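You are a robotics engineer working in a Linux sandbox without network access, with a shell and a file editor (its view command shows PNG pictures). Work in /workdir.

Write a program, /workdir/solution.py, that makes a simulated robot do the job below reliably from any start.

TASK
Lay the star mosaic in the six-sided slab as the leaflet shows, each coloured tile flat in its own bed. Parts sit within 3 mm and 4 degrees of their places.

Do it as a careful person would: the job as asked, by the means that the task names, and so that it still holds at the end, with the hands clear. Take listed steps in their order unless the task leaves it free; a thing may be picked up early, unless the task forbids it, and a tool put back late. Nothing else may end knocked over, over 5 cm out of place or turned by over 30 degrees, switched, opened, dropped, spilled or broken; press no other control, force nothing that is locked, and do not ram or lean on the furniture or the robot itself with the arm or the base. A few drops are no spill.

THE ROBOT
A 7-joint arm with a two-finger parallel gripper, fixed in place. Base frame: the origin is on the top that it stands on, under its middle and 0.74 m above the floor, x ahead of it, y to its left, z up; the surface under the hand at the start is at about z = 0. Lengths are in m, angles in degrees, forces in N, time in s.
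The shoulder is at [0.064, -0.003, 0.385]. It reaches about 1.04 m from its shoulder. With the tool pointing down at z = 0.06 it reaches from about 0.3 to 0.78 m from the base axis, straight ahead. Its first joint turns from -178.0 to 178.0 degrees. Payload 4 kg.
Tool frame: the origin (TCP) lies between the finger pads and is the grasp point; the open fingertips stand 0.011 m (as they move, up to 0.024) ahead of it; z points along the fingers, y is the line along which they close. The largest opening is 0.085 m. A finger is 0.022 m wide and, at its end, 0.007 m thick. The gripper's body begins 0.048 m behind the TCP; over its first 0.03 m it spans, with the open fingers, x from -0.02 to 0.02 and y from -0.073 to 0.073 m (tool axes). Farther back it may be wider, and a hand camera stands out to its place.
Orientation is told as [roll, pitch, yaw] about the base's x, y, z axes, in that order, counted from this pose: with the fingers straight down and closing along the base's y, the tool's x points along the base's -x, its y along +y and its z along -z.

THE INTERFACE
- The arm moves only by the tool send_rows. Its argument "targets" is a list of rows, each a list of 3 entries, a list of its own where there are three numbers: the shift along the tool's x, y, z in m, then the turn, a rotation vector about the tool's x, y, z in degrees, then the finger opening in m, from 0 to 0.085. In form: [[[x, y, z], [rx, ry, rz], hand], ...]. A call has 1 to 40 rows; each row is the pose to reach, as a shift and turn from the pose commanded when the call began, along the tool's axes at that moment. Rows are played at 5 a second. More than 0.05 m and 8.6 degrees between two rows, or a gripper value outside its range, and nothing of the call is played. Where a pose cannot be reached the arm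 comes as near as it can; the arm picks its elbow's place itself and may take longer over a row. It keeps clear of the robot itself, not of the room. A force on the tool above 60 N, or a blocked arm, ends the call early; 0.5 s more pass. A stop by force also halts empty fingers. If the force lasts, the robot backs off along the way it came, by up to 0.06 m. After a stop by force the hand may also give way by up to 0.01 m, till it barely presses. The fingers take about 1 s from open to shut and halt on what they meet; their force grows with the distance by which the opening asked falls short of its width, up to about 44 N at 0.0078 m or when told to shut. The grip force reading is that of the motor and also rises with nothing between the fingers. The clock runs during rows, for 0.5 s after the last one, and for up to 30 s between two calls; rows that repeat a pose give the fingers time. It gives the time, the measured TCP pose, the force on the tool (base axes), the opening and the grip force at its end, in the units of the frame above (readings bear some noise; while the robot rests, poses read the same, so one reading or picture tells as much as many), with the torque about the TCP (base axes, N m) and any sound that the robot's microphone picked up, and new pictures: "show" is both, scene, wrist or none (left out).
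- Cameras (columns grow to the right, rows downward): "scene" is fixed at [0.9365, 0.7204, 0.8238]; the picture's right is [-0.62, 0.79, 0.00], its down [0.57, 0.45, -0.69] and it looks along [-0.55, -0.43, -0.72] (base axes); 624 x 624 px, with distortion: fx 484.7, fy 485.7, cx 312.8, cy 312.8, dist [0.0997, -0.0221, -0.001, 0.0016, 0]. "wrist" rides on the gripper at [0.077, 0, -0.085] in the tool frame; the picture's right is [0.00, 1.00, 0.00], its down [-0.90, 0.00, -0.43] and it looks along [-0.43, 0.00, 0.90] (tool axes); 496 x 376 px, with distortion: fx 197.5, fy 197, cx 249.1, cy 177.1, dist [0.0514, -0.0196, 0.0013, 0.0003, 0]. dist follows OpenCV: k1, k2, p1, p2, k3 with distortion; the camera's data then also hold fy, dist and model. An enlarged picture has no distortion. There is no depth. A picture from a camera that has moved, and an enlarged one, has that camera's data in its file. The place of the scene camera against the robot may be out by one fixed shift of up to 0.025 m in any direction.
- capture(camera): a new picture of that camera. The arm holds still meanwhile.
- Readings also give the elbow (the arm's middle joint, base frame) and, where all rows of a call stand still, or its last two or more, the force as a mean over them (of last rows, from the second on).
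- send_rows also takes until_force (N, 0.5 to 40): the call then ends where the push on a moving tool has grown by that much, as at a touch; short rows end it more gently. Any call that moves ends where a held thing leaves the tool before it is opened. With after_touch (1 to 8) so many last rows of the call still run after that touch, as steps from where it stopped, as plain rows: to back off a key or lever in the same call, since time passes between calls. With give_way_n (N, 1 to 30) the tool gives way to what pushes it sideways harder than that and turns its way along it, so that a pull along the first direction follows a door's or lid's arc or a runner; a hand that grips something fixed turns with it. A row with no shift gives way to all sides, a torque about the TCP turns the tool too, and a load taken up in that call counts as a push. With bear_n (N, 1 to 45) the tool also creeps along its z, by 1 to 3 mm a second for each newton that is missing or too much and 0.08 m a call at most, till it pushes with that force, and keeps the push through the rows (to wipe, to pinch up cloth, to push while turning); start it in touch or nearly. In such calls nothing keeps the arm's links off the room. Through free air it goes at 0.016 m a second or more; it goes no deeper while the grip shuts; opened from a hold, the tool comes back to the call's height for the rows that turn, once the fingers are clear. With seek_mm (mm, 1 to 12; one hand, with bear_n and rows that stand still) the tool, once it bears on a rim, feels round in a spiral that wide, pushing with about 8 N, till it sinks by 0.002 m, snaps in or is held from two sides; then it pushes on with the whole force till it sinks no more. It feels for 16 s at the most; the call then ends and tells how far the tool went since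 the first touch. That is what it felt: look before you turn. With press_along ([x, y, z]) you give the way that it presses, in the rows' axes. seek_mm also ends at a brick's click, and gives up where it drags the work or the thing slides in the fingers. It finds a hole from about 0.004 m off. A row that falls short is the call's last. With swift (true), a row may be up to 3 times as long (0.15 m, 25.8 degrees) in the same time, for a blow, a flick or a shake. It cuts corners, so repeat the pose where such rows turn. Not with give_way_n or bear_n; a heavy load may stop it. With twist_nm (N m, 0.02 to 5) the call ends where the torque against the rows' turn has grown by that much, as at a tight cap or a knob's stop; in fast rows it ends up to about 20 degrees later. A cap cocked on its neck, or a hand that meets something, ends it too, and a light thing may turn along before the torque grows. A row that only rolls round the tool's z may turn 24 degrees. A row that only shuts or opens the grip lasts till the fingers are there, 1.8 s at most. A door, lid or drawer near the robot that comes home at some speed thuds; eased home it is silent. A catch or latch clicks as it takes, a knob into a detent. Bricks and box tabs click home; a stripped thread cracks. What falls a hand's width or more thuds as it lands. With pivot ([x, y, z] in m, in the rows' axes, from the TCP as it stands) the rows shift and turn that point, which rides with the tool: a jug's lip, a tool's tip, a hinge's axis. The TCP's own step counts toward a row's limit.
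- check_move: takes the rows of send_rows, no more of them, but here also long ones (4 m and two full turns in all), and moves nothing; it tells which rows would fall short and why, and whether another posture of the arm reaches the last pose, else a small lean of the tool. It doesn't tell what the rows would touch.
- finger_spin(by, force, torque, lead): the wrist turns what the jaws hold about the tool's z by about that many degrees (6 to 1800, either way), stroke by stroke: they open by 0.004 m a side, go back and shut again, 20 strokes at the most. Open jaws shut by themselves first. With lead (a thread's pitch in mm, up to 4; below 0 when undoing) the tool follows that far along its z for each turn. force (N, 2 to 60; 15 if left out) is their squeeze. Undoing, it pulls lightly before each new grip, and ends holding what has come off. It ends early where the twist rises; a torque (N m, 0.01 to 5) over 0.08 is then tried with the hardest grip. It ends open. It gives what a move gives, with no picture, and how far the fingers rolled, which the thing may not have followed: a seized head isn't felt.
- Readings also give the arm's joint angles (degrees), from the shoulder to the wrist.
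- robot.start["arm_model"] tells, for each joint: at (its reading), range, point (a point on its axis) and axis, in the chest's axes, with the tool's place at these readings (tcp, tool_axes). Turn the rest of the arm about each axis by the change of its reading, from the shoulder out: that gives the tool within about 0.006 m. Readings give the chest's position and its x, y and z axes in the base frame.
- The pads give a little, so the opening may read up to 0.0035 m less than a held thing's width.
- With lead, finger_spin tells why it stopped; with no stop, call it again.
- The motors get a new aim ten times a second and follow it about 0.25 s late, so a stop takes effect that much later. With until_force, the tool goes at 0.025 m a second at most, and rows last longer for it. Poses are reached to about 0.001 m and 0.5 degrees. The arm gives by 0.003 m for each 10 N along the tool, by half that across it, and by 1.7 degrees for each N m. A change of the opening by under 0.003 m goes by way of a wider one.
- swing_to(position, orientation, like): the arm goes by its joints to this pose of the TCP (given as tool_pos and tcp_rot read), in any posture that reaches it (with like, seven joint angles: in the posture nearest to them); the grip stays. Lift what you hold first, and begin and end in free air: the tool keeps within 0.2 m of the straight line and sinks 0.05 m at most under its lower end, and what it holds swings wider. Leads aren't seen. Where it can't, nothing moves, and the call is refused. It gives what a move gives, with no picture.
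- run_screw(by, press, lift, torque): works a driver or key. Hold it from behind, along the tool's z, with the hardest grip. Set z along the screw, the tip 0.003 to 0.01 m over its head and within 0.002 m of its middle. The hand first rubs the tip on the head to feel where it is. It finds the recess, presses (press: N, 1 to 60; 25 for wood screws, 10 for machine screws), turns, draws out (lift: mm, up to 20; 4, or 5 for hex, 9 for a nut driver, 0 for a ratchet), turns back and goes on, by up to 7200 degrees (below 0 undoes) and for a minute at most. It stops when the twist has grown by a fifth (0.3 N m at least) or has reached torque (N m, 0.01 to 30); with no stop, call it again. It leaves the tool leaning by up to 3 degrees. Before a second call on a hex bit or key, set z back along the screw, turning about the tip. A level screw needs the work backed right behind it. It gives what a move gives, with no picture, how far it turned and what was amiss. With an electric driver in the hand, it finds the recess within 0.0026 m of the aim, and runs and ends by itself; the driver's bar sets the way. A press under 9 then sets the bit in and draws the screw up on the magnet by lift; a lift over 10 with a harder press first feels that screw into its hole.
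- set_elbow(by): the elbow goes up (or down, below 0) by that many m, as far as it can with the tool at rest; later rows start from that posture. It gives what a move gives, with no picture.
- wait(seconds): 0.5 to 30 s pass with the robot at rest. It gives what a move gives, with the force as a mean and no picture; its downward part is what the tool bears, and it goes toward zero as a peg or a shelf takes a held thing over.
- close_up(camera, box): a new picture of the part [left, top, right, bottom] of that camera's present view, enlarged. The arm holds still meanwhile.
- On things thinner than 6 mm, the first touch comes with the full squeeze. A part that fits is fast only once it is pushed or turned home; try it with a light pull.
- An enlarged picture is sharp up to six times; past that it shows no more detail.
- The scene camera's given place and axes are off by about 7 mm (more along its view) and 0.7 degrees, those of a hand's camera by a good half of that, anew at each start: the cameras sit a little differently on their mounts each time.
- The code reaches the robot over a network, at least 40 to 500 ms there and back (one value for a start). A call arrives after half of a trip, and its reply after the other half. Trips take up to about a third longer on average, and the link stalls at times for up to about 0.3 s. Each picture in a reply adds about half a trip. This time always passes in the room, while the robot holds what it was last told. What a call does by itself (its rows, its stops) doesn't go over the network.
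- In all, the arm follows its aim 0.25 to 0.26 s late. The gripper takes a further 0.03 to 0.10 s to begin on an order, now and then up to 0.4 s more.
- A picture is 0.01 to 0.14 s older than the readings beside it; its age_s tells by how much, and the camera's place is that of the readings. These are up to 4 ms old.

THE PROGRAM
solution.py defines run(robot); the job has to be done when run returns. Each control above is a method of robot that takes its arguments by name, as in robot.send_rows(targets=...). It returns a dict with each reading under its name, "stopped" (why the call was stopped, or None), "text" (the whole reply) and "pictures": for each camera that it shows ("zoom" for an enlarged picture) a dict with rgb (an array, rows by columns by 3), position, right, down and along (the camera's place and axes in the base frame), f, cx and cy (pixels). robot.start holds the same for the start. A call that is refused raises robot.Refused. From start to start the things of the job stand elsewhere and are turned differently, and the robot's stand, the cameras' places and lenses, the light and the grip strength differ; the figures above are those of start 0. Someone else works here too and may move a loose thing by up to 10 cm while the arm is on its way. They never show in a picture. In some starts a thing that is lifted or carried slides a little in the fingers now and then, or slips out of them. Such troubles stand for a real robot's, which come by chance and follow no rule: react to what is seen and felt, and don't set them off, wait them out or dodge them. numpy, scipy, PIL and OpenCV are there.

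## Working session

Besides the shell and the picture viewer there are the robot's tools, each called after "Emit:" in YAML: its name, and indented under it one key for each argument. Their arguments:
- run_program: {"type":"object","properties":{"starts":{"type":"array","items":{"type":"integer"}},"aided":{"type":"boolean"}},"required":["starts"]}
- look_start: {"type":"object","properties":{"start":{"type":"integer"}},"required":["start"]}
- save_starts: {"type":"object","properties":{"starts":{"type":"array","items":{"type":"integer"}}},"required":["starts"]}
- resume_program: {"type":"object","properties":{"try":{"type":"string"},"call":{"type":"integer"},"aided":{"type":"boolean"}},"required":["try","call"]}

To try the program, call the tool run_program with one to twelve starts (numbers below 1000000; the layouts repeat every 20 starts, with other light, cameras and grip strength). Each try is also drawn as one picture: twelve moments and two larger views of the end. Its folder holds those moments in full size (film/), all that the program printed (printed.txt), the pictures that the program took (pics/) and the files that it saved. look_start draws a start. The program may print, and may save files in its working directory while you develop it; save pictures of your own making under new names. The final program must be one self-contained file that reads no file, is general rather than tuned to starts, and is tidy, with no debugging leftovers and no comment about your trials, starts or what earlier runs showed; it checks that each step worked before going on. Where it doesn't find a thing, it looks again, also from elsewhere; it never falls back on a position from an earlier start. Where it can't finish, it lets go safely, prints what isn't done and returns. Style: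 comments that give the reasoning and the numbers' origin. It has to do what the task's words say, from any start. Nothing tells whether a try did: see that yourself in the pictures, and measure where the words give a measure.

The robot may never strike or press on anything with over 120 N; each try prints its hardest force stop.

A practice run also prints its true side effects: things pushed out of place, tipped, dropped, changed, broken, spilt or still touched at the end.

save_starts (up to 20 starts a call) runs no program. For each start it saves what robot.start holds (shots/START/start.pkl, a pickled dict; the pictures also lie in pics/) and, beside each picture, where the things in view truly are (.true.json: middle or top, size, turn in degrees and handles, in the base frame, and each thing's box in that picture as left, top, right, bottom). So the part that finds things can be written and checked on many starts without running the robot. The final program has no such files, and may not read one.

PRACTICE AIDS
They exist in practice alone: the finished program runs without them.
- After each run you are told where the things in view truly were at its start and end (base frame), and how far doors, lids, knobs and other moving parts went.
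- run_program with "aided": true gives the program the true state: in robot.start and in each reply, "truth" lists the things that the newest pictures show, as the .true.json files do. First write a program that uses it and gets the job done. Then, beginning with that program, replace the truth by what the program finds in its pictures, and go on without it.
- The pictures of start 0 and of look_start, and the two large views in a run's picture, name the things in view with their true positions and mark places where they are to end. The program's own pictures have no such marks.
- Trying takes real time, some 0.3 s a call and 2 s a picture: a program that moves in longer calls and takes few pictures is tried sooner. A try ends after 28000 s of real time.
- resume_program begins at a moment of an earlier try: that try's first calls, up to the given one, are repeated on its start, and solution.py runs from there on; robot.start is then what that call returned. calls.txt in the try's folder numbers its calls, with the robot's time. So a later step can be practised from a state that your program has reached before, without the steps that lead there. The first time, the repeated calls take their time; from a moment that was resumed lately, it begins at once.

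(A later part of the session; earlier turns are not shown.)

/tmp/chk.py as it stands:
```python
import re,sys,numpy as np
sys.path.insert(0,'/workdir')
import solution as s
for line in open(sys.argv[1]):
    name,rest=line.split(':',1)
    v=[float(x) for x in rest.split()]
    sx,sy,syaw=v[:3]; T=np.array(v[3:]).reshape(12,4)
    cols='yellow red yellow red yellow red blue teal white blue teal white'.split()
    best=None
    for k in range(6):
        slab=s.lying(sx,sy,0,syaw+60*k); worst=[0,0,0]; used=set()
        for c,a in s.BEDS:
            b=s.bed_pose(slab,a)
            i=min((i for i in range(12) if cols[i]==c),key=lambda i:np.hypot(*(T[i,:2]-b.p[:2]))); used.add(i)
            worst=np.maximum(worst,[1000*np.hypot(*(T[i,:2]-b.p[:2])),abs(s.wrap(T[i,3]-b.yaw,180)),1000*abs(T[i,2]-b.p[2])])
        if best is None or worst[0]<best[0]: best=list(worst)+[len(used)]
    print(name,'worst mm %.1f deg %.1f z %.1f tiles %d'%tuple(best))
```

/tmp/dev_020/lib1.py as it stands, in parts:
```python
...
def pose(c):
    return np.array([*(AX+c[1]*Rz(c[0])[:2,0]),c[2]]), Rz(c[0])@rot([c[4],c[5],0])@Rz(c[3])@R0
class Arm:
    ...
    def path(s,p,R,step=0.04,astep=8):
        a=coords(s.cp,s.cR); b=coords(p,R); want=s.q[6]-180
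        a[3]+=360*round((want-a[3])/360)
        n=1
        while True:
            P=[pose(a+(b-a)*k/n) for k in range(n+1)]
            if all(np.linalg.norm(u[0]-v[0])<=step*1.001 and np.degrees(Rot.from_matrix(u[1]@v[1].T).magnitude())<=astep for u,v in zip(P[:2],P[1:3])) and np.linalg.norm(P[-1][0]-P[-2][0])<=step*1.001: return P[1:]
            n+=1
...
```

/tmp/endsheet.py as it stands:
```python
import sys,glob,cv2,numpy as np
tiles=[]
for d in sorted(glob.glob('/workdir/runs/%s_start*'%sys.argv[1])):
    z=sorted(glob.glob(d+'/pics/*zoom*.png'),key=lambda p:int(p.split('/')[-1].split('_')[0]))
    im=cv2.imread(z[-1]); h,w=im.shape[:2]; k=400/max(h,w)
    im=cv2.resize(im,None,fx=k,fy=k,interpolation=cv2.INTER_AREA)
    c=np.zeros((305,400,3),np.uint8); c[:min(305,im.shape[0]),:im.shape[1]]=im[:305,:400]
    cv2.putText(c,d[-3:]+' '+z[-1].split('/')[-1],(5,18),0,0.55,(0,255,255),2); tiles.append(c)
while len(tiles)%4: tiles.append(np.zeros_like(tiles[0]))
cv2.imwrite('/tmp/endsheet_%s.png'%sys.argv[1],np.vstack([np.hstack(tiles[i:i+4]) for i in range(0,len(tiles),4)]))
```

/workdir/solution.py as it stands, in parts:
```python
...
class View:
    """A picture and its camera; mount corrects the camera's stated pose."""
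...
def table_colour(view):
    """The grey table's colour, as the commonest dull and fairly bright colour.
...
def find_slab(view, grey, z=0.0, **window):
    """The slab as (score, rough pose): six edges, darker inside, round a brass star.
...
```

View /tmp/endsheet_021.png

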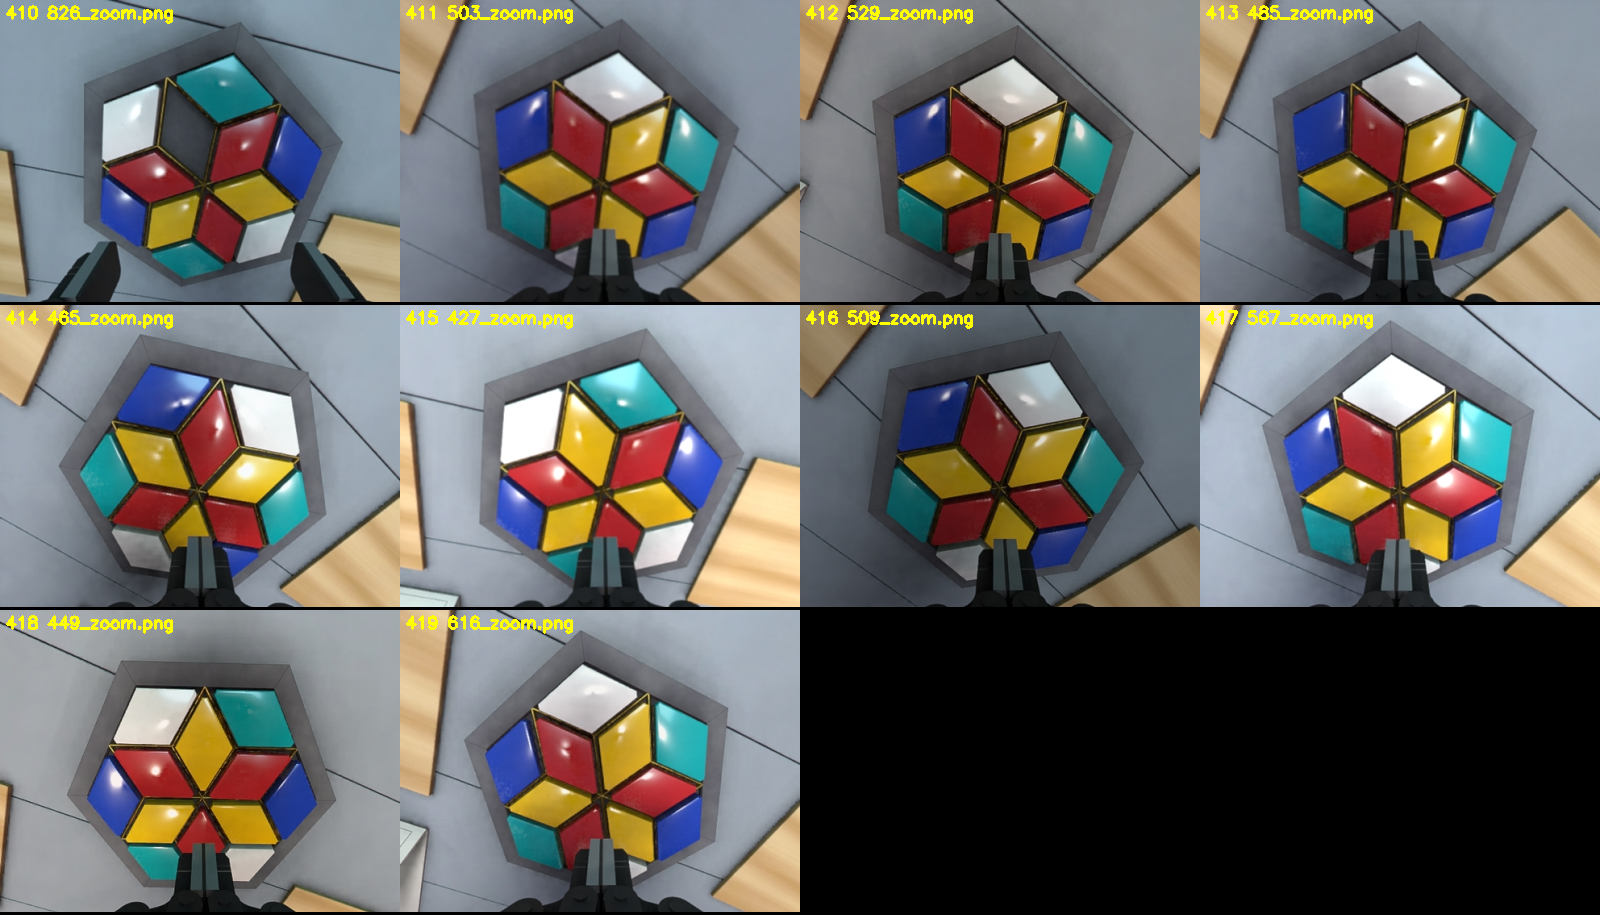

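Emit:
run_program:
  starts: [400,401,402,403,404,405,406,407,408,409]

```text
start 400: the program ran to its end; ended at 727 s after 622 calls; force stops 0; side effects: none; picture: runs/022_start400/film.png
truly, at the start (base frame, m): six-sided slab middle [0.335, 0.2, 0.009], turned 90.0 degrees; yellow tile middle [0.399, -0.306, 0.007], turned -1.0 degrees; red tile middle [0.526, 0.168, 0.007], turned 15.0 degrees; yellow tile middle [0.275, 0.517, 0.015], turned 91.0 degrees; red tile middle [0.169, 0.002, 0.007], turned 116.0 degrees; yellow tile middle [0.406, -0.012, 0.015], turned -156.0 degrees; red tile middle [0.505, 0.534, 0.007], turned 67.0 degrees; blue tile middle [0.555, -0.005, 0.007], turned -114.0 degrees; teal tile middle [0.622, 0.246, 0.007], turned -88.0 degrees; white tile middle [0.343, -0.172, 0.015], turned -89.0 degrees; blue tile middle [0.305, 0.651, 0.013], turned 46.0 degrees; teal tile middle [0.147, -0.125, 0.007], turned -120.0 degrees; white tile middle [0.427, 0.431, 0.015], turned 33.0 degrees; first tile board middle [0.355, -0.095, 0.004], turned 90.0 degrees
truly, at the end (base frame, m): six-sided slab middle [0.252, 0.201, 0.009], turned 89.0 degrees; yellow tile middle [0.229, 0.164, 0.021], turned -121.0 degrees; red tile middle [0.275, 0.238, 0.021], turned 58.0 degrees; yellow tile middle [0.231, 0.238, 0.021], turned -61.0 degrees; red tile middle [0.209, 0.201, 0.021], turned 180.0 degrees; yellow tile middle [0.295, 0.2, 0.021], turned 180.0 degrees; red tile middle [0.273, 0.164, 0.021], turned 118.0 degrees; blue tile middle [0.254, 0.275, 0.021], turned -180.0 degrees; teal tile middle [0.316, 0.163, 0.021], turned 59.0 degrees; white tile middle [0.187, 0.164, 0.021], turned 119.0 degrees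; blue tile middle [0.251, 0.125, 0.021], turned 180.0 degrees; teal tile middle [0.187, 0.24, 0.021], turned -120.0 degrees; white tile middle [0.318, 0.237, 0.021], turned 120.0 degrees; second tile board middle [0.348, 0.499, 0.004], turned 91.0 degrees; mosaic leaflet middle [0.106, 0.528, 0.133], turned 89.0 degrees
A tile slipped out of the fingers and will be looked for again.
All twelve tiles lie in their beds.

start 401: the program ran to its end; ended at 689 s after 460 calls; force stops 0; side effects: none; picture: runs/022_start401/film.png
truly, at the start (base frame, m): six-sided slab middle [0.316, 0.199, 0.009], turned 92.0 degrees; yellow tile middle [0.471, -0.216, 0.011], turned 180.0 degrees; red tile middle [0.281, 0.444, 0.015], turned -98.0 degrees; yellow tile middle [0.309, 0.531, 0.015], turned 158.0 degrees; red tile middle [0.31, -0.034, 0.015], turned 66.0 degrees; yellow tile middle [0.428, -0.002, 0.015], turned 44.0 degrees; red tile middle [0.512, 0.592, 0.007], turned -47.0 degrees; blue tile middle [0.313, -0.231, 0.015], turned 91.0 degrees; teal tile middle [0.427, 0.38, 0.015], turned 87.0 degrees; white tile middle [0.564, -0.075, 0.007], turned 66.0 degrees; blue tile middle [0.293, 0.669, 0.011], turned -142.0 degrees; teal tile middle [0.186, -0.061, 0.007], turned -77.0 degrees; white tile middle [0.396, 0.505, 0.015], turned -97.0 degrees; first tile board middle [0.355, -0.095, 0.004], turned 90.0 degrees
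truly, at the end (base frame, m): six-sided slab middle [0.316, 0.199, 0.009], turned 92.0 degrees; yellow tile middle [0.293, 0.237, 0.021], turned 122.0 degrees; red tile middle [0.339, 0.161, 0.021], turned -57.0 degrees; yellow tile middle [0.296, 0.16, 0.021], turned -118.0 degrees; red tile middle [0.273, 0.197, 0.021], turned 2.0 degrees; yellow tile middle [0.36, 0.2, 0.021], turned -178.0 degrees; red tile middle [0.337, 0.236, 0.021], turned 61.0 degrees; blue tile middle [0.319, 0.124, 0.021], turned -178.0 degrees; teal tile middle [0.382, 0.163, 0.021], turned 62.0 degrees; white tile middle [0.253, 0.158, 0.021], turned 122.0 degrees; blue tile middle [0.314, 0.273, 0.021], turned -179.0 degrees; teal tile middle [0.25, 0.233, 0.021], turned 61.0 degrees; white tile middle [0.38, 0.238, 0.021], turned -58.0 degrees; second tile board middle [0.35, 0.505, 0.004], turned 90.0 degrees
All twelve tiles lie in their beds.

start 402: the program ran to its end; ended at 673 s after 579 calls; force stops 0; side effects: none; picture: runs/022_start402/film.png
truly, at the start (base frame, m): six-sided slab middle [0.335, 0.2, 0.009], turned 90.0 degrees; yellow tile middle [0.53, -0.19, 0.007], turned 33.0 degrees; red tile middle [0.447, 0.488, 0.014], turned 33.0 degrees; yellow tile middle [0.591, 0.264, 0.007], turned -142.0 degrees; red tile middle [0.457, -0.009, 0.007], turned -108.0 degrees; yellow tile middle [0.336, 0.029, 0.015], turned 19.0 degrees; red tile middle [0.308, 0.384, 0.015], turned 27.0 degrees; blue tile middle [0.241, -0.256, 0.007], turned -76.0 degrees; teal tile middle [0.322, 0.611, 0.015], turned -139.0 degrees; white tile middle [0.515, 0.132, 0.007], turned 46.0 degrees; blue tile middle [0.329, 0.513, 0.015], turned 10.0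 degrees; teal tile middle [0.147, 0.024, 0.007], turned -88.0 degrees; white tile middle [0.55, 0.511, 0.007], turned 149.0 degrees; first tile board middle [0.329, -0.123, 0.004], turned 111.0 degrees
truly, at the end (base frame, m): six-sided slab middle [0.335, 0.2, 0.009], turned 90.0 degrees; yellow tile middle [0.313, 0.162, 0.021], turned 60.0 degrees; red tile middle [0.357, 0.237, 0.021], turned -121.0 degrees; yellow tile middle [0.377, 0.2, 0.021], turned 0.0 degrees; red tile middle [0.357, 0.161, 0.021], turned -60.0 degrees; yellow tile middle [0.314, 0.237, 0.021], turned -60.0 degrees; red tile middle [0.292, 0.199, 0.021], turned 1.0 degrees; blue tile middle [0.336, 0.276, 0.021], turned 0.0 degrees; teal tile middle [0.269, 0.237, 0.021], turned -120.0 degrees; white tile middle [0.401, 0.237, 0.021], turned 120.0 degrees; blue tile middle [0.335, 0.126, 0.021], turned 0.0 degrees; teal tile middle [0.4, 0.162, 0.021], turned 61.0 degrees; white tile middle [0.27, 0.161, 0.021], turned 120.0 degrees; second tile board middle [0.355, 0.495, 0.004], turned 90.0 degrees
All twelve tiles lie in their beds.

start 403: the program ran to its end; ended at 681 s after 608 calls; force stops 0; side effects: none; picture: runs/022_start403/film.png
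truly, at the start (base frame, m): six-sided slab middle [0.416, 0.209, 0.009], turned 4.0 degrees; yellow tile middle [0.46, -0.18, 0.012], turned 161.0 degrees; red tile middle [0.514, 0.437, 0.007], turned -144.0 degrees; yellow tile middle [0.283, 0.414, 0.015], turned -79.0 degrees; red tile middle [0.204, -0.021, 0.007], turned -8.0 degrees; yellow tile middle [0.136, -0.164, 0.007], turned -161.0 degrees; red tile middle [0.412, 0.637, 0.015], turned -169.0 degrees; blue tile middle [0.439, 0.038, 0.015], turned 24.0 degrees; teal tile middle [0.526, 0.544, 0.007], turned 9.0 degrees; white tile middle [0.539, 0.026, 0.007], turned -100.0 degrees; blue tile middle [0.309, 0.595, 0.015], turned -90.0 degrees; teal tile middle [0.18, 0.097, 0.007], turned 160.0 degrees; white tile middle [0.401, 0.495, 0.015], turned -97.0 degrees; first tile board middle [0.355, -0.095, 0.004], turned 90.0 degrees
truly, at the end (base frame, m): six-sided slab middle [0.416, 0.209, 0.009], turned 4.0 degrees; yellow tile middle [0.412, 0.253, 0.021], turned 93.0 degrees; red tile middle [0.418, 0.166, 0.021], turned -86.0 degrees; yellow tile middle [0.455, 0.191, 0.021], turned -26.0 degrees; red tile middle [0.453, 0.234, 0.021], turned 34.0 degrees; yellow tile middle [0.38, 0.186, 0.021], turned 34.0 degrees; red tile middle [0.377, 0.228, 0.021], turned 153.0 degrees; blue tile middle [0.449, 0.277, 0.021], turned 153.0 degrees; teal tile middle [0.457, 0.148, 0.021], turned 34.0 degrees; white tile middle [0.341, 0.204, 0.021], turned -87.0 degrees; blue tile middle [0.383, 0.142, 0.021], turned 154.0 degrees; teal tile middle [0.374, 0.272, 0.021], turned -147.0 degrees; white tile middle [0.49, 0.214, 0.021], turned -86.0 degrees; first tile board middle [0.355, -0.095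, 0.004], turned 90.0 degrees
A tile slipped out of the fingers and will be looked for again.
A tile slipped out of the fingers and will be looked for again.
A tile slipped out of the fingers and will be looked for again.
All twelve tiles lie in their beds.

start 404: the program ran to its end; ended at 764 s after 539 calls; force stops 0; side effects: none; picture: runs/022_start404/film.png
truly, at the start (base frame, m): six-sided slab middle [0.315, 0.205, 0.009], turned 90.0 degrees; yellow tile middle [0.429, -0.001, 0.015], turned 17.0 degrees; red tile middle [0.628, 0.31, 0.007], turned -9.0 degrees; yellow tile middle [0.379, 0.37, 0.015], turned -172.0 degrees; red tile middle [0.241, -0.109, 0.011], turned 7.0 degrees; yellow tile middle [0.61, 0.011, 0.007], turned 74.0 degrees; red tile middle [0.537, 0.469, 0.007], turned -22.0 degrees; blue tile middle [0.247, -0.294, 0.007], turned 102.0 degrees; teal tile middle [0.395, 0.454, 0.015], turned 170.0 degrees; white tile middle [0.345, -0.155, 0.015], turned -180.0 degrees; blue tile middle [0.317, 0.649, 0.012], turned 154.0 degrees; teal tile middle [0.145, 0.091, 0.007], turned 160.0 degrees; white tile middle [0.518, 0.148, 0.007], turned 71.0 degrees; mosaic leaflet middle [0.104, 0.567, 0.133], turned 83.0 degrees; second tile board middle [0.355, 0.495, 0.004], turned 90.0 degrees
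truly, at the end (base frame, m): six-sided slab middle [0.315, 0.205, 0.009], turned 90.0 degrees; yellow tile middle [0.293, 0.243, 0.021], turned -60.0 degrees; red tile middle [0.272, 0.205, 0.021], turned 0.0 degrees; yellow tile middle [0.359, 0.204, 0.021], turned -180.0 degrees; red tile middle [0.337, 0.168, 0.021], turned 119.0 degrees; yellow tile middle [0.293, 0.166, 0.021], turned -120.0 degrees; red tile middle [0.337, 0.244, 0.021], turned -120.0 degrees; blue tile middle [0.316, 0.13, 0.021], turned -178.0 degrees; teal tile middle [0.38, 0.169, 0.021], turned -121.0 degrees; white tile middle [0.38, 0.243, 0.021], turned -60.0 degrees; blue tile middle [0.316, 0.28, 0.021], turned 180.0 degrees; teal tile middle [0.25, 0.243, 0.021], turned 60.0 degrees; white tile middle [0.251, 0.167, 0.021], turned 120.0 degrees; second tile board middle [0.355, 0.495, 0.004], turned 90.0 degrees
A tile slipped out of the fingers and will be looked for again.
The teal tile is not flat in its bed and will be squared up.
All twelve tiles lie in their beds.

start 405: the program ran to its end; ended at 629 s after 474 calls; force stops 0; side effects: none; picture: runs/022_start405/film.png
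truly, at the start (base frame, m): six-sided slab middle [0.42, 0.111, 0.009], turned -169.0 degrees; yellow tile middle [0.454, -0.287, 0.015], turned 14.0 degrees; red tile middle [0.538, 0.532, 0.007], turned -91.0 degrees; yellow tile middle [0.294, 0.364, 0.015], turned 119.0 degrees; red tile middle [0.296, -0.159, 0.015], turned 176.0 degrees; yellow tile middle [0.371, -0.4, 0.007], turned 122.0 degrees; red tile middle [0.401, 0.495, 0.015], turned -86.0 degrees; blue tile middle [0.348, -0.283, 0.015], turned 26.0 degrees; teal tile middle [0.419, 0.291, 0.015], turned -135.0 degrees; white tile middle [0.358, -0.065, 0.015], turned 38.0 degrees; blue tile middle [0.322, 0.517, 0.015], turned 16.0 degrees; teal tile middle [0.15, -0.196, 0.007], turned -130.0 degrees; white tile middle [0.425, 0.376, 0.015], turned -2.0 degrees; second tile board middle [0.355, 0.395, 0.004], turned 90.0 degrees; mosaic leaflet middle [0.105, 0.439, 0.133], turned 96.0 degrees
truly, at the end (base frame, m): six-sided slab middle [0.42, 0.111, 0.009], turned -169.0 degrees; yellow tile middle [0.461, 0.097, 0.021], turned -19.0 degrees; red tile middle [0.453, 0.14, 0.021], turned -138.0 degrees; yellow tile middle [0.412, 0.153, 0.021], turned 101.0 degrees; red tile middle [0.379, 0.125, 0.021], turned -19.0 degrees; yellow tile middle [0.387, 0.083, 0.021], turned -139.0 degrees; red tile middle [0.428, 0.069, 0.021], turned -78.0 degrees; blue tile middle [0.444, 0.182, 0.021], turned -19.0 degrees; teal tile middle [0.371, 0.168, 0.021], turned -138.0 degrees; white tile middle [0.346, 0.096, 0.021], turned 101.0 degrees; blue tile middle [0.396, 0.04, 0.021], turned -19.0 degrees; teal tile middle [0.469, 0.053, 0.021], turned 41.0 degrees; white tile middle [0.494,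 0.125, 0.021], turned -78.0 degrees; second tile board middle [0.355, 0.395, 0.004], turned 90.0 degrees
All twelve tiles lie in their beds.

start 406: the program ran to its end; ended at 759 s after 620 calls; force stops 0; side effects: none; picture: runs/022_start406/film.png
truly, at the start (base frame, m): six-sided slab middle [0.335, 0.25, 0.009], turned 90.0 degrees; yellow tile middle [0.399, -0.223, 0.015], turned -118.0 degrees; red tile middle [0.325, 0.452, 0.015], turned -85.0 degrees; yellow tile middle [0.379, 0.651, 0.015], turned 107.0 degrees; red tile middle [0.451, 0.03, 0.015], turned -162.0 degrees; yellow tile middle [0.153, -0.059, 0.007], turned -100.0 degrees; red tile middle [0.489, 0.421, 0.007], turned -67.0 degrees; blue tile middle [0.273, -0.233, 0.013], turned 38.0 degrees; teal tile middle [0.401, 0.445, 0.015], turned -81.0 degrees; white tile middle [0.395, -0.091, 0.015], turned 18.0 degrees; blue tile middle [0.449, 0.76, 0.007], turned -71.0 degrees; teal tile middle [0.263, 0.027, 0.007], turned 63.0 degrees; white tile middle [0.589, 0.507, 0.007], turned -19.0 degrees; first tile board middle [0.382, -0.095, 0.004], turned 85.0 degrees
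truly, at the end (base frame, m): six-sided slab middle [0.335, 0.25, 0.009], turned 90.0 degrees; yellow tile middle [0.313, 0.287, 0.021], turned -60.0 degrees; red tile middle [0.357, 0.288, 0.021], turned -119.0 degrees; yellow tile middle [0.379, 0.25, 0.021], turned 0.0 degrees; red tile middle [0.292, 0.249, 0.021], turned 180.0 degrees; yellow tile middle [0.313, 0.211, 0.021], turned 60.0 degrees; red tile middle [0.357, 0.213, 0.021], turned -61.0 degrees; blue tile middle [0.335, 0.325, 0.021], turned 179.0 degrees; teal tile middle [0.4, 0.212, 0.021], turned -119.0 degrees; white tile middle [0.269, 0.213, 0.021], turned 120.0 degrees; blue tile middle [0.335, 0.175, 0.021], turned 1.0 degrees; teal tile middle [0.27, 0.288, 0.021], turned 60.0 degrees; white tile middle [0.401, 0.288, 0.021], turned 120.0 degrees; second tile board middle [0.355, 0.545, 0.004], turned 90.0 degrees
All twelve tiles lie in their beds.

start 407: the program ran to its end; ended at 919 s after 752 calls; force stops 0; side effects: none; picture: runs/022_start407/film.png
truly, at the start (base frame, m): six-sided slab middle [0.33, 0.188, 0.009], turned -172.0 degrees; yellow tile middle [0.291, 0.011, 0.015], turned 167.0 degrees; red tile middle [0.295, 0.386, 0.015], turned -153.0 degrees; yellow tile middle [0.309, 0.498, 0.015], turned -81.0 degrees; red tile middle [0.158, -0.072, 0.007], turned -24.0 degrees; yellow tile middle [0.421, -0.107, 0.015], turned -141.0 degrees; red tile middle [0.445, 0.614, 0.014], turned 5.0 degrees; blue tile middle [0.245, -0.219, 0.011], turned 155.0 degrees; teal tile middle [0.497, 0.459, 0.007], turned 117.0 degrees; white tile middle [0.241, -0.311, 0.007], turned -109.0 degrees; blue tile middle [0.308, 0.598, 0.015], turned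 -90.0 degrees; teal tile middle [0.547, 0.087, 0.007], turned -60.0 degrees; white tile middle [0.415, 0.489, 0.015], turned 107.0 degrees; second tile board middle [0.355, 0.499, 0.004], turned 90.0 degrees
truly, at the end (base frame, m): six-sided slab middle [0.33, 0.188, 0.009], turned -172.0 degrees; yellow tile middle [0.37, 0.172, 0.021], turned 158.0 degrees; red tile middle [0.336, 0.146, 0.021], turned 99.0 degrees; yellow tile middle [0.324, 0.23, 0.021], turned -82.0 degrees; red tile middle [0.289, 0.204, 0.021], turned -23.0 degrees; yellow tile middle [0.295, 0.161, 0.021], turned -142.0 degrees; red tile middle [0.364, 0.214, 0.021], turned -142.0 degrees; blue tile middle [0.358, 0.258, 0.021], turned -22.0 degrees; teal tile middle [0.376, 0.128, 0.021], turned -142.0 degrees; white tile middle [0.404, 0.199, 0.021], turned -82.0 degrees; blue tile middle [0.301, 0.118, 0.021], turned 158.0 degrees; teal tile middle [0.283, 0.246, 0.021], turned 37.0 degrees; white tile middle [0.255, 0.178, 0.021], turned 98.0 degrees; first tile board middle [0.355, -0.095, 0.004], turned 90.0 degrees; second tile board middle [0.355, 0.499, 0.004], turned 91.0 degrees
A tile slipped out of the fingers and will be looked for again.
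A tile slipped out of the fingers and will be looked for again.
A tile slipped out of the fingers and will be looked for again.
A tile slipped out of the fingers and will be looked for again.
A tile slipped out of the fingers and will be looked for again.
A tile slipped out of the fingers and will be looked for again.
A tile slipped out of the fingers and will be looked for again.
A tile slipped out of the fingers and will be looked for again.
A tile slipped out of the fingers and will be looked for again.
A tile slipped out of the fingers and will be looked for again.
A tile slipped out of the fingers and will be looked for again.
All twelve tiles lie in their beds.

start 408: the program ran to its end; ended at 637 s after 514 calls; force stops 0; side effects: none; picture: runs/022_start408/film.png
truly, at the start (base frame, m): six-sided slab middle [0.352, 0.095, 0.009], turned 85.0 degrees; yellow tile middle [0.303, -0.429, 0.007], turned -176.0 degrees; red tile middle [0.553, 0.318, 0.007], turned 153.0 degrees; yellow tile middle [0.372, 0.28, 0.015], turned -5.0 degrees; red tile middle [0.193, -0.144, 0.007], turned 111.0 degrees; yellow tile middle [0.454, -0.092, 0.013], turned -179.0 degrees; red tile middle [0.369, 0.606, 0.007], turned 94.0 degrees; blue tile middle [0.11, -0.21, 0.007], turned -96.0 degrees; teal tile middle [0.508, 0.404, 0.007], turned 10.0 degrees; white tile middle [0.475, -0.195, 0.007], turned 111.0 degrees; blue tile middle [0.292, 0.481, 0.015], turned -12.0 degrees; teal tile middle [0.309, -0.095, 0.015], turned -86.0 degrees; white tile middle [0.422, 0.493, 0.015], turned -146.0 degrees; first tile board middle [0.355, -0.195, 0.004], turned 90.0 degrees
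truly, at the end (base frame, m): six-sided slab middle [0.352, 0.095, 0.009], turned 85.0 degrees; yellow tile middle [0.328, 0.059, 0.021], turned -125.0 degrees; red tile middle [0.377, 0.13, 0.021], turned 55.0 degrees; yellow tile middle [0.334, 0.134, 0.021], turned -65.0 degrees; red tile middle [0.309, 0.098, 0.021], turned 174.0 degrees; yellow tile middle [0.396, 0.091, 0.021], turned -5.0 degrees; red tile middle [0.37, 0.057, 0.021], turned 115.0 degrees; blue tile middle [0.358, 0.169, 0.021], turned 175.0 degrees; teal tile middle [0.413, 0.051, 0.021], turned 55.0 degrees; white tile middle [0.284, 0.062, 0.021], turned -66.0 degrees; blue tile middle [0.346, 0.021, 0.021], turned -5.0 degrees; teal tile middle [0.289, 0.137, 0.021], turned -125.0 degrees; white tile middle [0.42, 0.127, 0.021], turned 116.0 degrees; second tile board middle [0.355, 0.395, 0.004], turned 90.0 degrees
A tile slipped out of the fingers and will be looked for again.
A tile slipped out of the fingers and will be looked for again.
All twelve tiles lie in their beds.

start 409: the program ran to its end; ended at 560 s after 503 calls; force stops 0; side effects: none; picture: runs/022_start409/film.png
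truly, at the start (base frame, m): six-sided slab middle [0.306, 0.241, 0.009], turned 94.0 degrees; yellow tile middle [0.507, 0.122, 0.007], turned 103.0 degrees; red tile middle [0.297, 0.747, 0.007], turned -7.0 degrees; yellow tile middle [0.431, 0.564, 0.015], turned -167.0 degrees; red tile middle [0.41, -0.264, 0.007], turned 131.0 degrees; yellow tile middle [0.471, 0.239, 0.007], turned -51.0 degrees; red tile middle [0.384, 0.428, 0.015], turned 65.0 degrees; blue tile middle [0.199, -0.179, 0.007], turned -86.0 degrees; teal tile middle [0.283, 0.445, 0.015], turned 90.0 degrees; white tile middle [0.566, -0.038, 0.007], turned -34.0 degrees; blue tile middle [0.481, 0.753, 0.007], turned -74.0 degrees; teal tile middle [0.409, -0.065, 0.015], turned -16.0 degrees; white tile middle [0.613, 0.32, 0.007], turned 47.0 degrees; first tile board middle [0.355, -0.045, 0.004], turned 90.0 degrees
truly, at the end (base frame, m): six-sided slab middle [0.306, 0.241, 0.009], turned 94.0 degrees; yellow tile middle [0.286, 0.201, 0.021], turned -116.0 degrees; red tile middle [0.263, 0.238, 0.021], turned -176.0 degrees; yellow tile middle [0.281, 0.278, 0.021], turned 125.0 degrees; red tile middle [0.325, 0.28, 0.021], turned -115.0 degrees; yellow tile middle [0.349, 0.245, 0.021], turned 4.0 degrees; red tile middle [0.33, 0.205, 0.021], turned 124.0 degrees; blue tile middle [0.301, 0.316, 0.021], turned 3.0 degrees; teal tile middle [0.238, 0.273, 0.021], turned 64.0 degrees; white tile middle [0.369, 0.283, 0.021], turned -56.0 degrees; blue tile middle [0.312, 0.166, 0.021], turned 4.0 degrees; teal tile middle [0.374, 0.208, 0.021], turned 65.0 degrees; white tile middle [0.244, 0.199, 0.021], turned -56.0 degrees; second tile board middle [0.355, 0.545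, 0.004], turned 90.0 degrees
All twelve tiles lie in their beds.
```

```bash
cd /workdir && cat > /tmp/e022.txt <<'E'
400: .252 .201 89 .229 .164 .021 -121 .275 .238 .021 58 .231 .238 .021 -61 .209 .201 .021 180 .295 .2 .021 180 .273 .164 .021 118 .254 .275 .021 -180 .316 .163 .021 59 .187 .164 .021 119 .251 .125 .021 180 .187 .24 .021 -120 .318 .237 .021 120
401: .316 .199 92 .293 .237 .021 122 .339 .161 .021 -57 .296 .16 .021 -118 .273 .197 .021 2 .36 .2 .021 -178 .337 .236 .021 61 .319 .124 .021 -178 .382 .163 .021 62 .253 .158 .021 122 .314 .273 .021 -179 .25 .233 .021 61 .38 .238 .021 -58
402: .335 .2 90 .313 .162 .021 60 .357 .237 .021 -121 .377 .2 .021 0 .357 .161 .021 -60 .314 .237 .021 -60 .292 .199 .021 1 .336 .276 .021 0 .269 .237 .021 -120 .401 .237 .021 120 .335 .126 .021 0 .4 .162 .021 61 .27 .161 .021 120
403: .416 .209 4 .412 .253 .021 93 .418 .166 .021 -86 .455 .191 .021 -26 .453 .234 .021 34 .38 .186 .021 34 .377 .228 .021 153 .449 .277 .021 153 .457 .148 .021 34 .341 .204 .021 -87 .383 .142 .021 154 .374 .272 .021 -147 .49 .214 .021 -86
404: .315 .205 90 .293 .243 .021 -60 .272 .205 .021 0 .359 .204 .021 -180 .337 .168 .021 119 .293 .166 .021 -120 .337 .244 .021 -120 .316 .13 .021 -178 .38 .169 .021 -121 .38 .243 .021 -60 .316 .28 .021 180 .25 .243 .021 60 .251 .167 .021 120
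405: .42 .111 -169 .461 .097 .021 -19 .453 .14 .021 -138 .412 .153 .021 101 .379 .125 .021 -19 .387 .083 .021 -139 .428 .069 .021 -78 .444 .182 .021 -19 .371 .168 .021 -138 .346 .096 .021 101 .396 .04 .021 -19 .469 .053 .021 41 .494 .125 .021 -78
406: .335 .25 90 .313 .287 .021 -60 .357 .288 .021 -119 .379 .25 .021 0 .292 .249 .021 180 .313 .211 .021 60 .357 .213 .021 -61 .335 .325 .021 179 .4 .212 .021 -119 .269 .213 .021 120 .335 .175 .021 1 .27 .288 .021 60 .401 .288 .021 120
407: .33 .188 -172 .37 .172 .021 158 .336 .146 .021 99 .324 .23 .021 -82 .289 .204 .021 -23 .295 .161 .021 -142 .364 .214 .021 -142 .358 .258 .021 -22 .376 .128 .021 -142 .404 .199 .021 -82 .301 .118 .021 158 .283 .246 .021 37 .255 .178 .021 98
408: .352 .095 85 .328 .059 .021 -125 .377 .13 .021 55 .334 .134 .021 -65 .309 .098 .021 174 .396 .091 .021 -5 .37 .057 .021 115 .358 .169 .021 175 .413 .051 .021 55 .284 .062 .021 -66 .346 .021 .021 -5 .289 .137 .021 -125 .42 .127 .021 116
409: .306 .241 94 .286 .201 .021 -116 .263 .238 .021 -176 .281 .278 .021 125 .325 .28 .021 -115 .349 .245 .021 4 .33 .205 .021 124 .301 .316 .021 3 .238 .273 .021 64 .369 .283 .021 -56 .312 .166 .021 4 .374 .208 .021 65 .244 .199 .021 -56
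E
python /tmp/chk.py /tmp/e022.txt; python /tmp/endsheet.py 022; for r in runs/021* runs/022*; do echo -n "${r: -3}:$(grep -c slipped $r/printed.txt)/$(grep -c squared $r/printed.txt) "; done; echo; cat runs/02[12]*/printed.txt | sort | uniq -c
python - <<'E'
import sys,json,glob; sys.path.insert(0,'/workdir/dev')
from load import *
d='/workdir/runs/022_start400/'
calls=[l.split() for l in open(d+'/calls.txt')]; times=[0,0]+[float(c[1]) for c in calls if c[3] in('capture','close_up')]
F=sorted(glob.glob(d+'/pics/*.png'),key=lambda p:int(p.split('/')[-1].split('_')[0]))
for f,t in list(zip(F,times))[:16]:
    p=json.load(open(f[:-4]+'.json')); p['rgb']=cv2.imread(f)[...,::-1]; v=View(p)
    s,q=find_slab(v,table_colour(v),low=np.array([.05,-.05]),high=np.array([.55,.45]))
    print(t,f.split('/')[-1],'cam z %.2f'%v.pose.p[2],'score %.2f'%s,q.p[:2].round(3))
E
cmp solution.py runs/022_start409/solution.py && cmp solution.py runs/021_start410/solution.py && echo same file; grep -n -i -E "start ?[0-9]|trial|layout|debug|TODO|truth|pickle|open\(" solution.py
```

```text
400 worst mm 1.2 deg 1.0 z 0.2 tiles 12
401 worst mm 1.4 deg 1.0 z 0.2 tiles 12
402 worst mm 1.5 deg 1.0 z 0.2 tiles 12
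403 worst mm 1.5 deg 1.0 z 0.2 tiles 12
404 worst mm 1.5 deg 2.0 z 0.2 tiles 12
405 worst mm 1.4 deg 1.0 z 0.2 tiles 12
406 worst mm 1.5 deg 1.0 z 0.2 tiles 12
407 worst mm 1.4 deg 1.0 z 0.2 tiles 12
408 worst mm 1.9 deg 1.0 z 0.2 tiles 12
409 worst mm 1.5 deg 1.0 z 0.2 tiles 12
410:0/0 411:0/0 412:2/0 413:2/1 414:0/0 415:0/0 416:1/0 417:5/0 418:1/0 419:5/0 400:1/0 401:0/0 402:0/0 403:3/0 404:1/1 405:0/0 406:0/0 407:11/0 408:2/0 409:0/0 
     34 A tile slipped out of the fingers and will be looked for again.
     19 All twelve tiles lie in their beds.
      1 Not laid: yellow
      1 The red tile is not flat in its bed and will be squared up.
      1 The teal tile is not flat in its bed and will be squared up.
0 000_scene.png cam z 1.13 score 1.18 [0.329 0.199]
0 000_wrist.png cam z 0.41 score 0.84 [0.332 0.193]
0.1 001_scene.png cam z 1.13 score 1.18 [0.329 0.199]
6.1 006_scene.png cam z 1.13 score 1.19 [0.329 0.199]
14.5 010_wrist.png cam z 0.27 score 1.61 [0.338 0.208]
14.7 011_zoom.png cam z 0.27 score 1.58 [0.335 0.208]
16.6 014_zoom.png cam z 0.28 score 1.53 [0.338 0.205]
19.0 017_zoom.png cam z 0.27 score 1.48 [0.335 0.208]
23.4 021_zoom.png cam z 0.17 score 1.07 [0.26  0.199]
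27.9 025_zoom.png cam z 0.17 score 1.42 [0.254 0.208]
32.1 028_zoom.png cam z 0.17 score 1.36 [0.245 0.202]
32.9 029_scene.png cam z 1.13 score 0.86 [0.245 0.202]
39.6 034_scene.png cam z 1.13 score 1.10 [0.245 0.202]
48.8 038_wrist.png cam z 0.27 score 1.59 [0.248 0.208]
49.0 039_zoom.png cam z 0.27 score 1.58 [0.248 0.208]
51.0 042_zoom.png cam z 0.27 score 1.64 [0.251 0.208]
same file
```

View /tmp/endsheet_022.png

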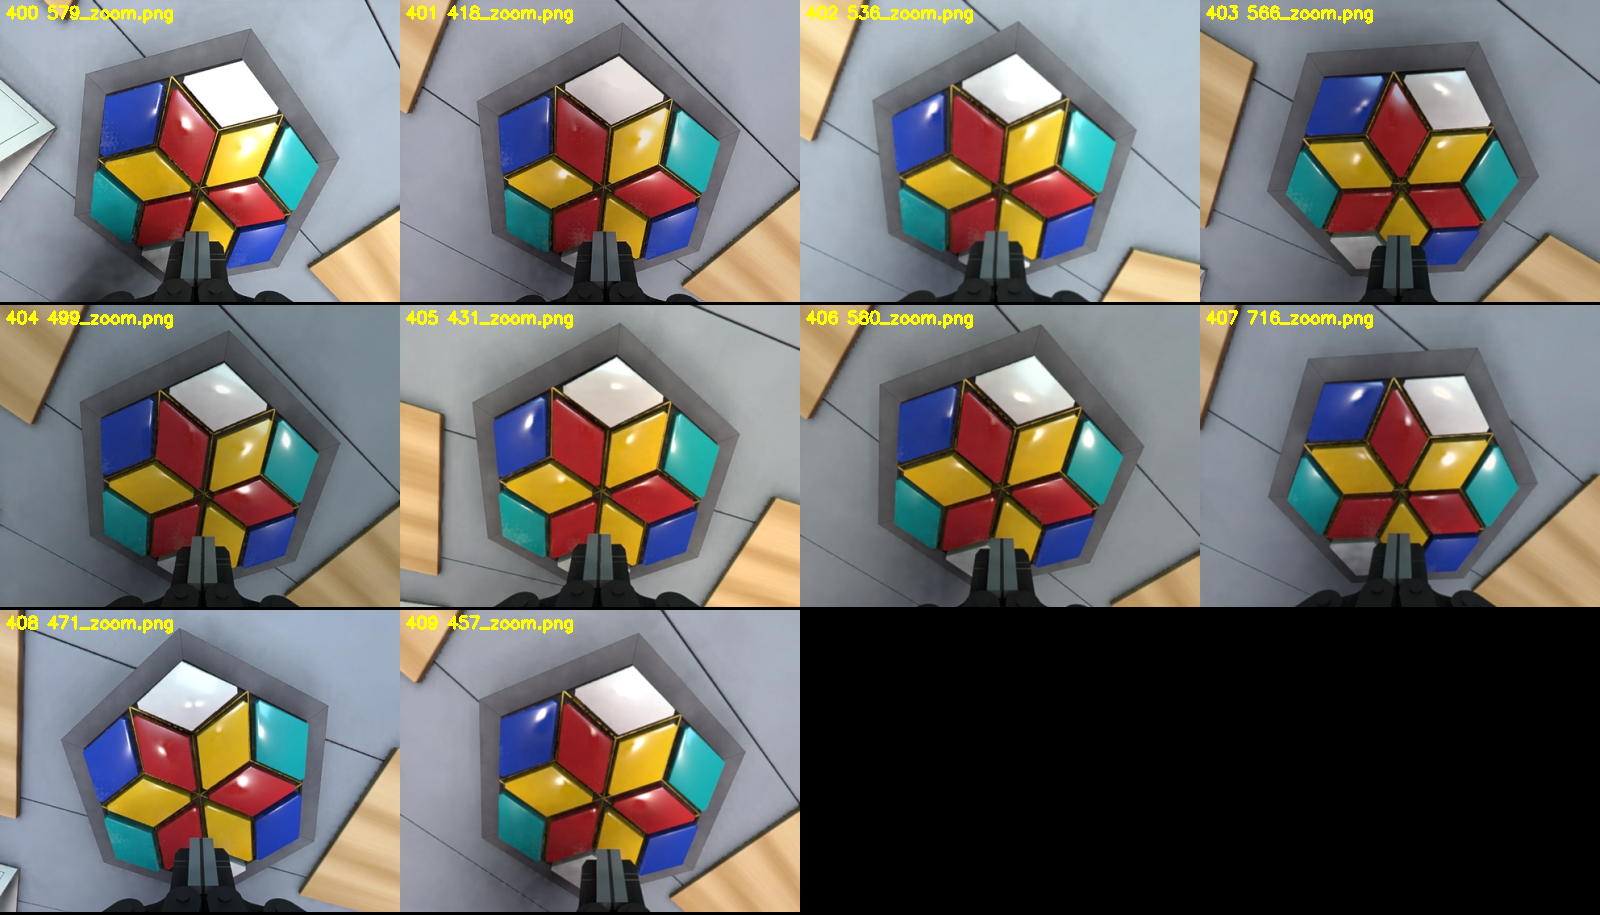

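```bash
cd /workdir && md5sum solution.py && python3 -m py_compile solution.py && wc -l solution.py && sed -n 1,70p solution.py && grep -n -i "leaflet" solution.py | head -30
```

```text
6a08d5be1ab636171624e17225c480fa  solution.py
1721 solution.py
"""Lay the star mosaic: twelve rhombic tiles into the beds of a six-sided slab.

The fixed camera says roughly where things are. The hand camera, calibrated on
the slab at the start, measures each tile on the table, in the fingers and in
its bed. Tiles stand only 5 mm apart in the mosaic, less than a finger is thick,
so each is held by its top few millimetres and let go just above its bed.
"""
import itertools
from collections import namedtuple

import cv2
import numpy as np
from scipy.spatial.transform import Rotation

# ---------------------------------------------------------------- the things
# Lengths in m, angles in degrees. Sizes were measured on enlarged pictures and
# heights by touching with the fingertips.
TILE_WIDTH = 0.0381        # between two parallel sides
TILE_LENGTH = 0.070        # between the two clipped sharp corners
TILE_HEIGHT = 0.014
# A tile's wall from the bottom up, as (height over its middle, inset). The wide
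# chamfer underneath, which leads it into a bed, is all that marks its back.
TILE_PROFILE = ((-0.007, 0.0022), (-0.0046, 0.0), (0.0062, 0.0), (0.007, 0.0008))
BOARD_HEIGHT = 0.008       # the wooden boards that some tiles lie on
SLAB_RADIUS = 0.117        # middle to outer corner
SLAB_HEIGHT = 0.0185       # top of the rim and of the brass dividers
BED_FLOOR = 0.0138
BED_SIDE = 0.050           # side of a bed, from ridge to ridge of the dividers
MOSAIC_TOP = BED_FLOOR + TILE_HEIGHT
LEAFLET_WIDTH, LEAFLET_HEIGHT = 0.42, 0.265
LEAFLET_SETBACK = 0.145    # its top edge leans this far behind its lower edge
LEAFLET_DEPTH = 0.195      # its foot reaches this far back

# The leaflet's steps 2 to 6, in order: a colour and the bearings of its beds in
# the picture "from above" (0 is the right-hand corner, counter-clockwise).
# Bearings of corners are the outer beds; those between are the star's points.
STEPS = (("yellow", (30, 150, 270)), ("red", (90, 210, 330)),
         ("blue", (0, 180)), ("teal", (60, 240)), ("white", (120, 300)))
COLOURS = tuple(colour for colour, _ in STEPS)
BEDS = tuple((colour, angle) for colour, angles in STEPS for angle in angles)

UP = np.array([0.0, 0.0, 1.0])


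def turn(vector):
    """Rotation matrix of a rotation vector given in degrees."""
    return Rotation.from_rotvec(vector, degrees=True).as_matrix()


def yawed(angle):
    return turn([0.0, 0.0, angle])


def bearing(vector):
    return np.degrees(np.arctan2(vector[1], vector[0]))


def wrap(angle, period=360.0):
    return (angle + period / 2) % period - period / 2


def flat_distance(a, b):
    return np.hypot(a[0] - b[0], a[1] - b[1])


def best_of(results):
    """Of several (score, thing) pairs, the one with the highest score."""
    return max(results, key=lambda result: result[0])


30:LEAFLET_WIDTH, LEAFLET_HEIGHT = 0.42, 0.265
31:LEAFLET_SETBACK = 0.145    # its top edge leans this far behind its lower edge
32:LEAFLET_DEPTH = 0.195      # its foot reaches this far back
34:# The leaflet's steps 2 to 6, in order: a colour and the bearings of its beds in
379:def find_leaflet(view, grey):
380:    """The leaflet as (score, pose): middle of its lower edge, x along the print.
394:    plans = [Plan(view, share * LEAFLET_HEIGHT, cell) for share in shares]
402:            offsets = np.outer(across, yawed(yaw)[:2, 0]) + share * LEAFLET_SETBACK * yawed(yaw)[:2, 1]
859:def leaflet_gap(points, leaflet):
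860:    """Distance of points from the wedge that the leaflet and its foot fill."""
861:    x, y, z = np.moveaxis(leaflet.inverse().apply(points), -1, 0)
862:    face = (z * LEAFLET_SETBACK - y * LEAFLET_HEIGHT) / np.hypot(LEAFLET_SETBACK, LEAFLET_HEIGHT)
863:    outside = np.stack([np.abs(x) - LEAFLET_WIDTH / 2,
864:                        np.maximum.reduce([face, z - LEAFLET_HEIGHT, y - LEAFLET_DEPTH, -y])])
1032:ABOVE_LEAFLET = LEAFLET_HEIGHT + 0.065
1050:        self.leaflet = self.slab = None
1059:    def leaflet_room(self, poses, opening=OPEN):
1060:        if self.leaflet is None:
1065:        return (leaflet_gap(balls[:, :3], self.leaflet) - balls[:, 3]).min()
1068:        """The lowest rows to the goal that clear the leaflet and that the arm can follow."""
1073:        wanted = min(0.03, self.leaflet_room([start, goal]) - 0.004)
1074:        heights = (CARRY_HEIGHT, 0.14, 0.22) if self.leaflet else ()
1075:        for height in (*heights, ABOVE_LEAFLET):
1077:            rows = next((rows for rows in routes if self.leaflet_room(rows) >= wanted), None)
1084:        if self.arm.wrist_inverted and self.leaflet and not self.held:
1085:            # The swing is small where the wrist is nearly straight, and safe away from the leaflet.
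1086:            away = np.clip(bearing(self.leaflet.p - AXIS) - 100, -80, 0)
1095:        """Brings the camera over the point, as squarely as reach and leaflet allow."""
1103:                    and self.leaflet_room([pose]) > 0.04):
1114:        return self.go(from_polar([azimuth, 0.4, ABOVE_LEAFLET, -160, 0, 0]), OPEN)
```

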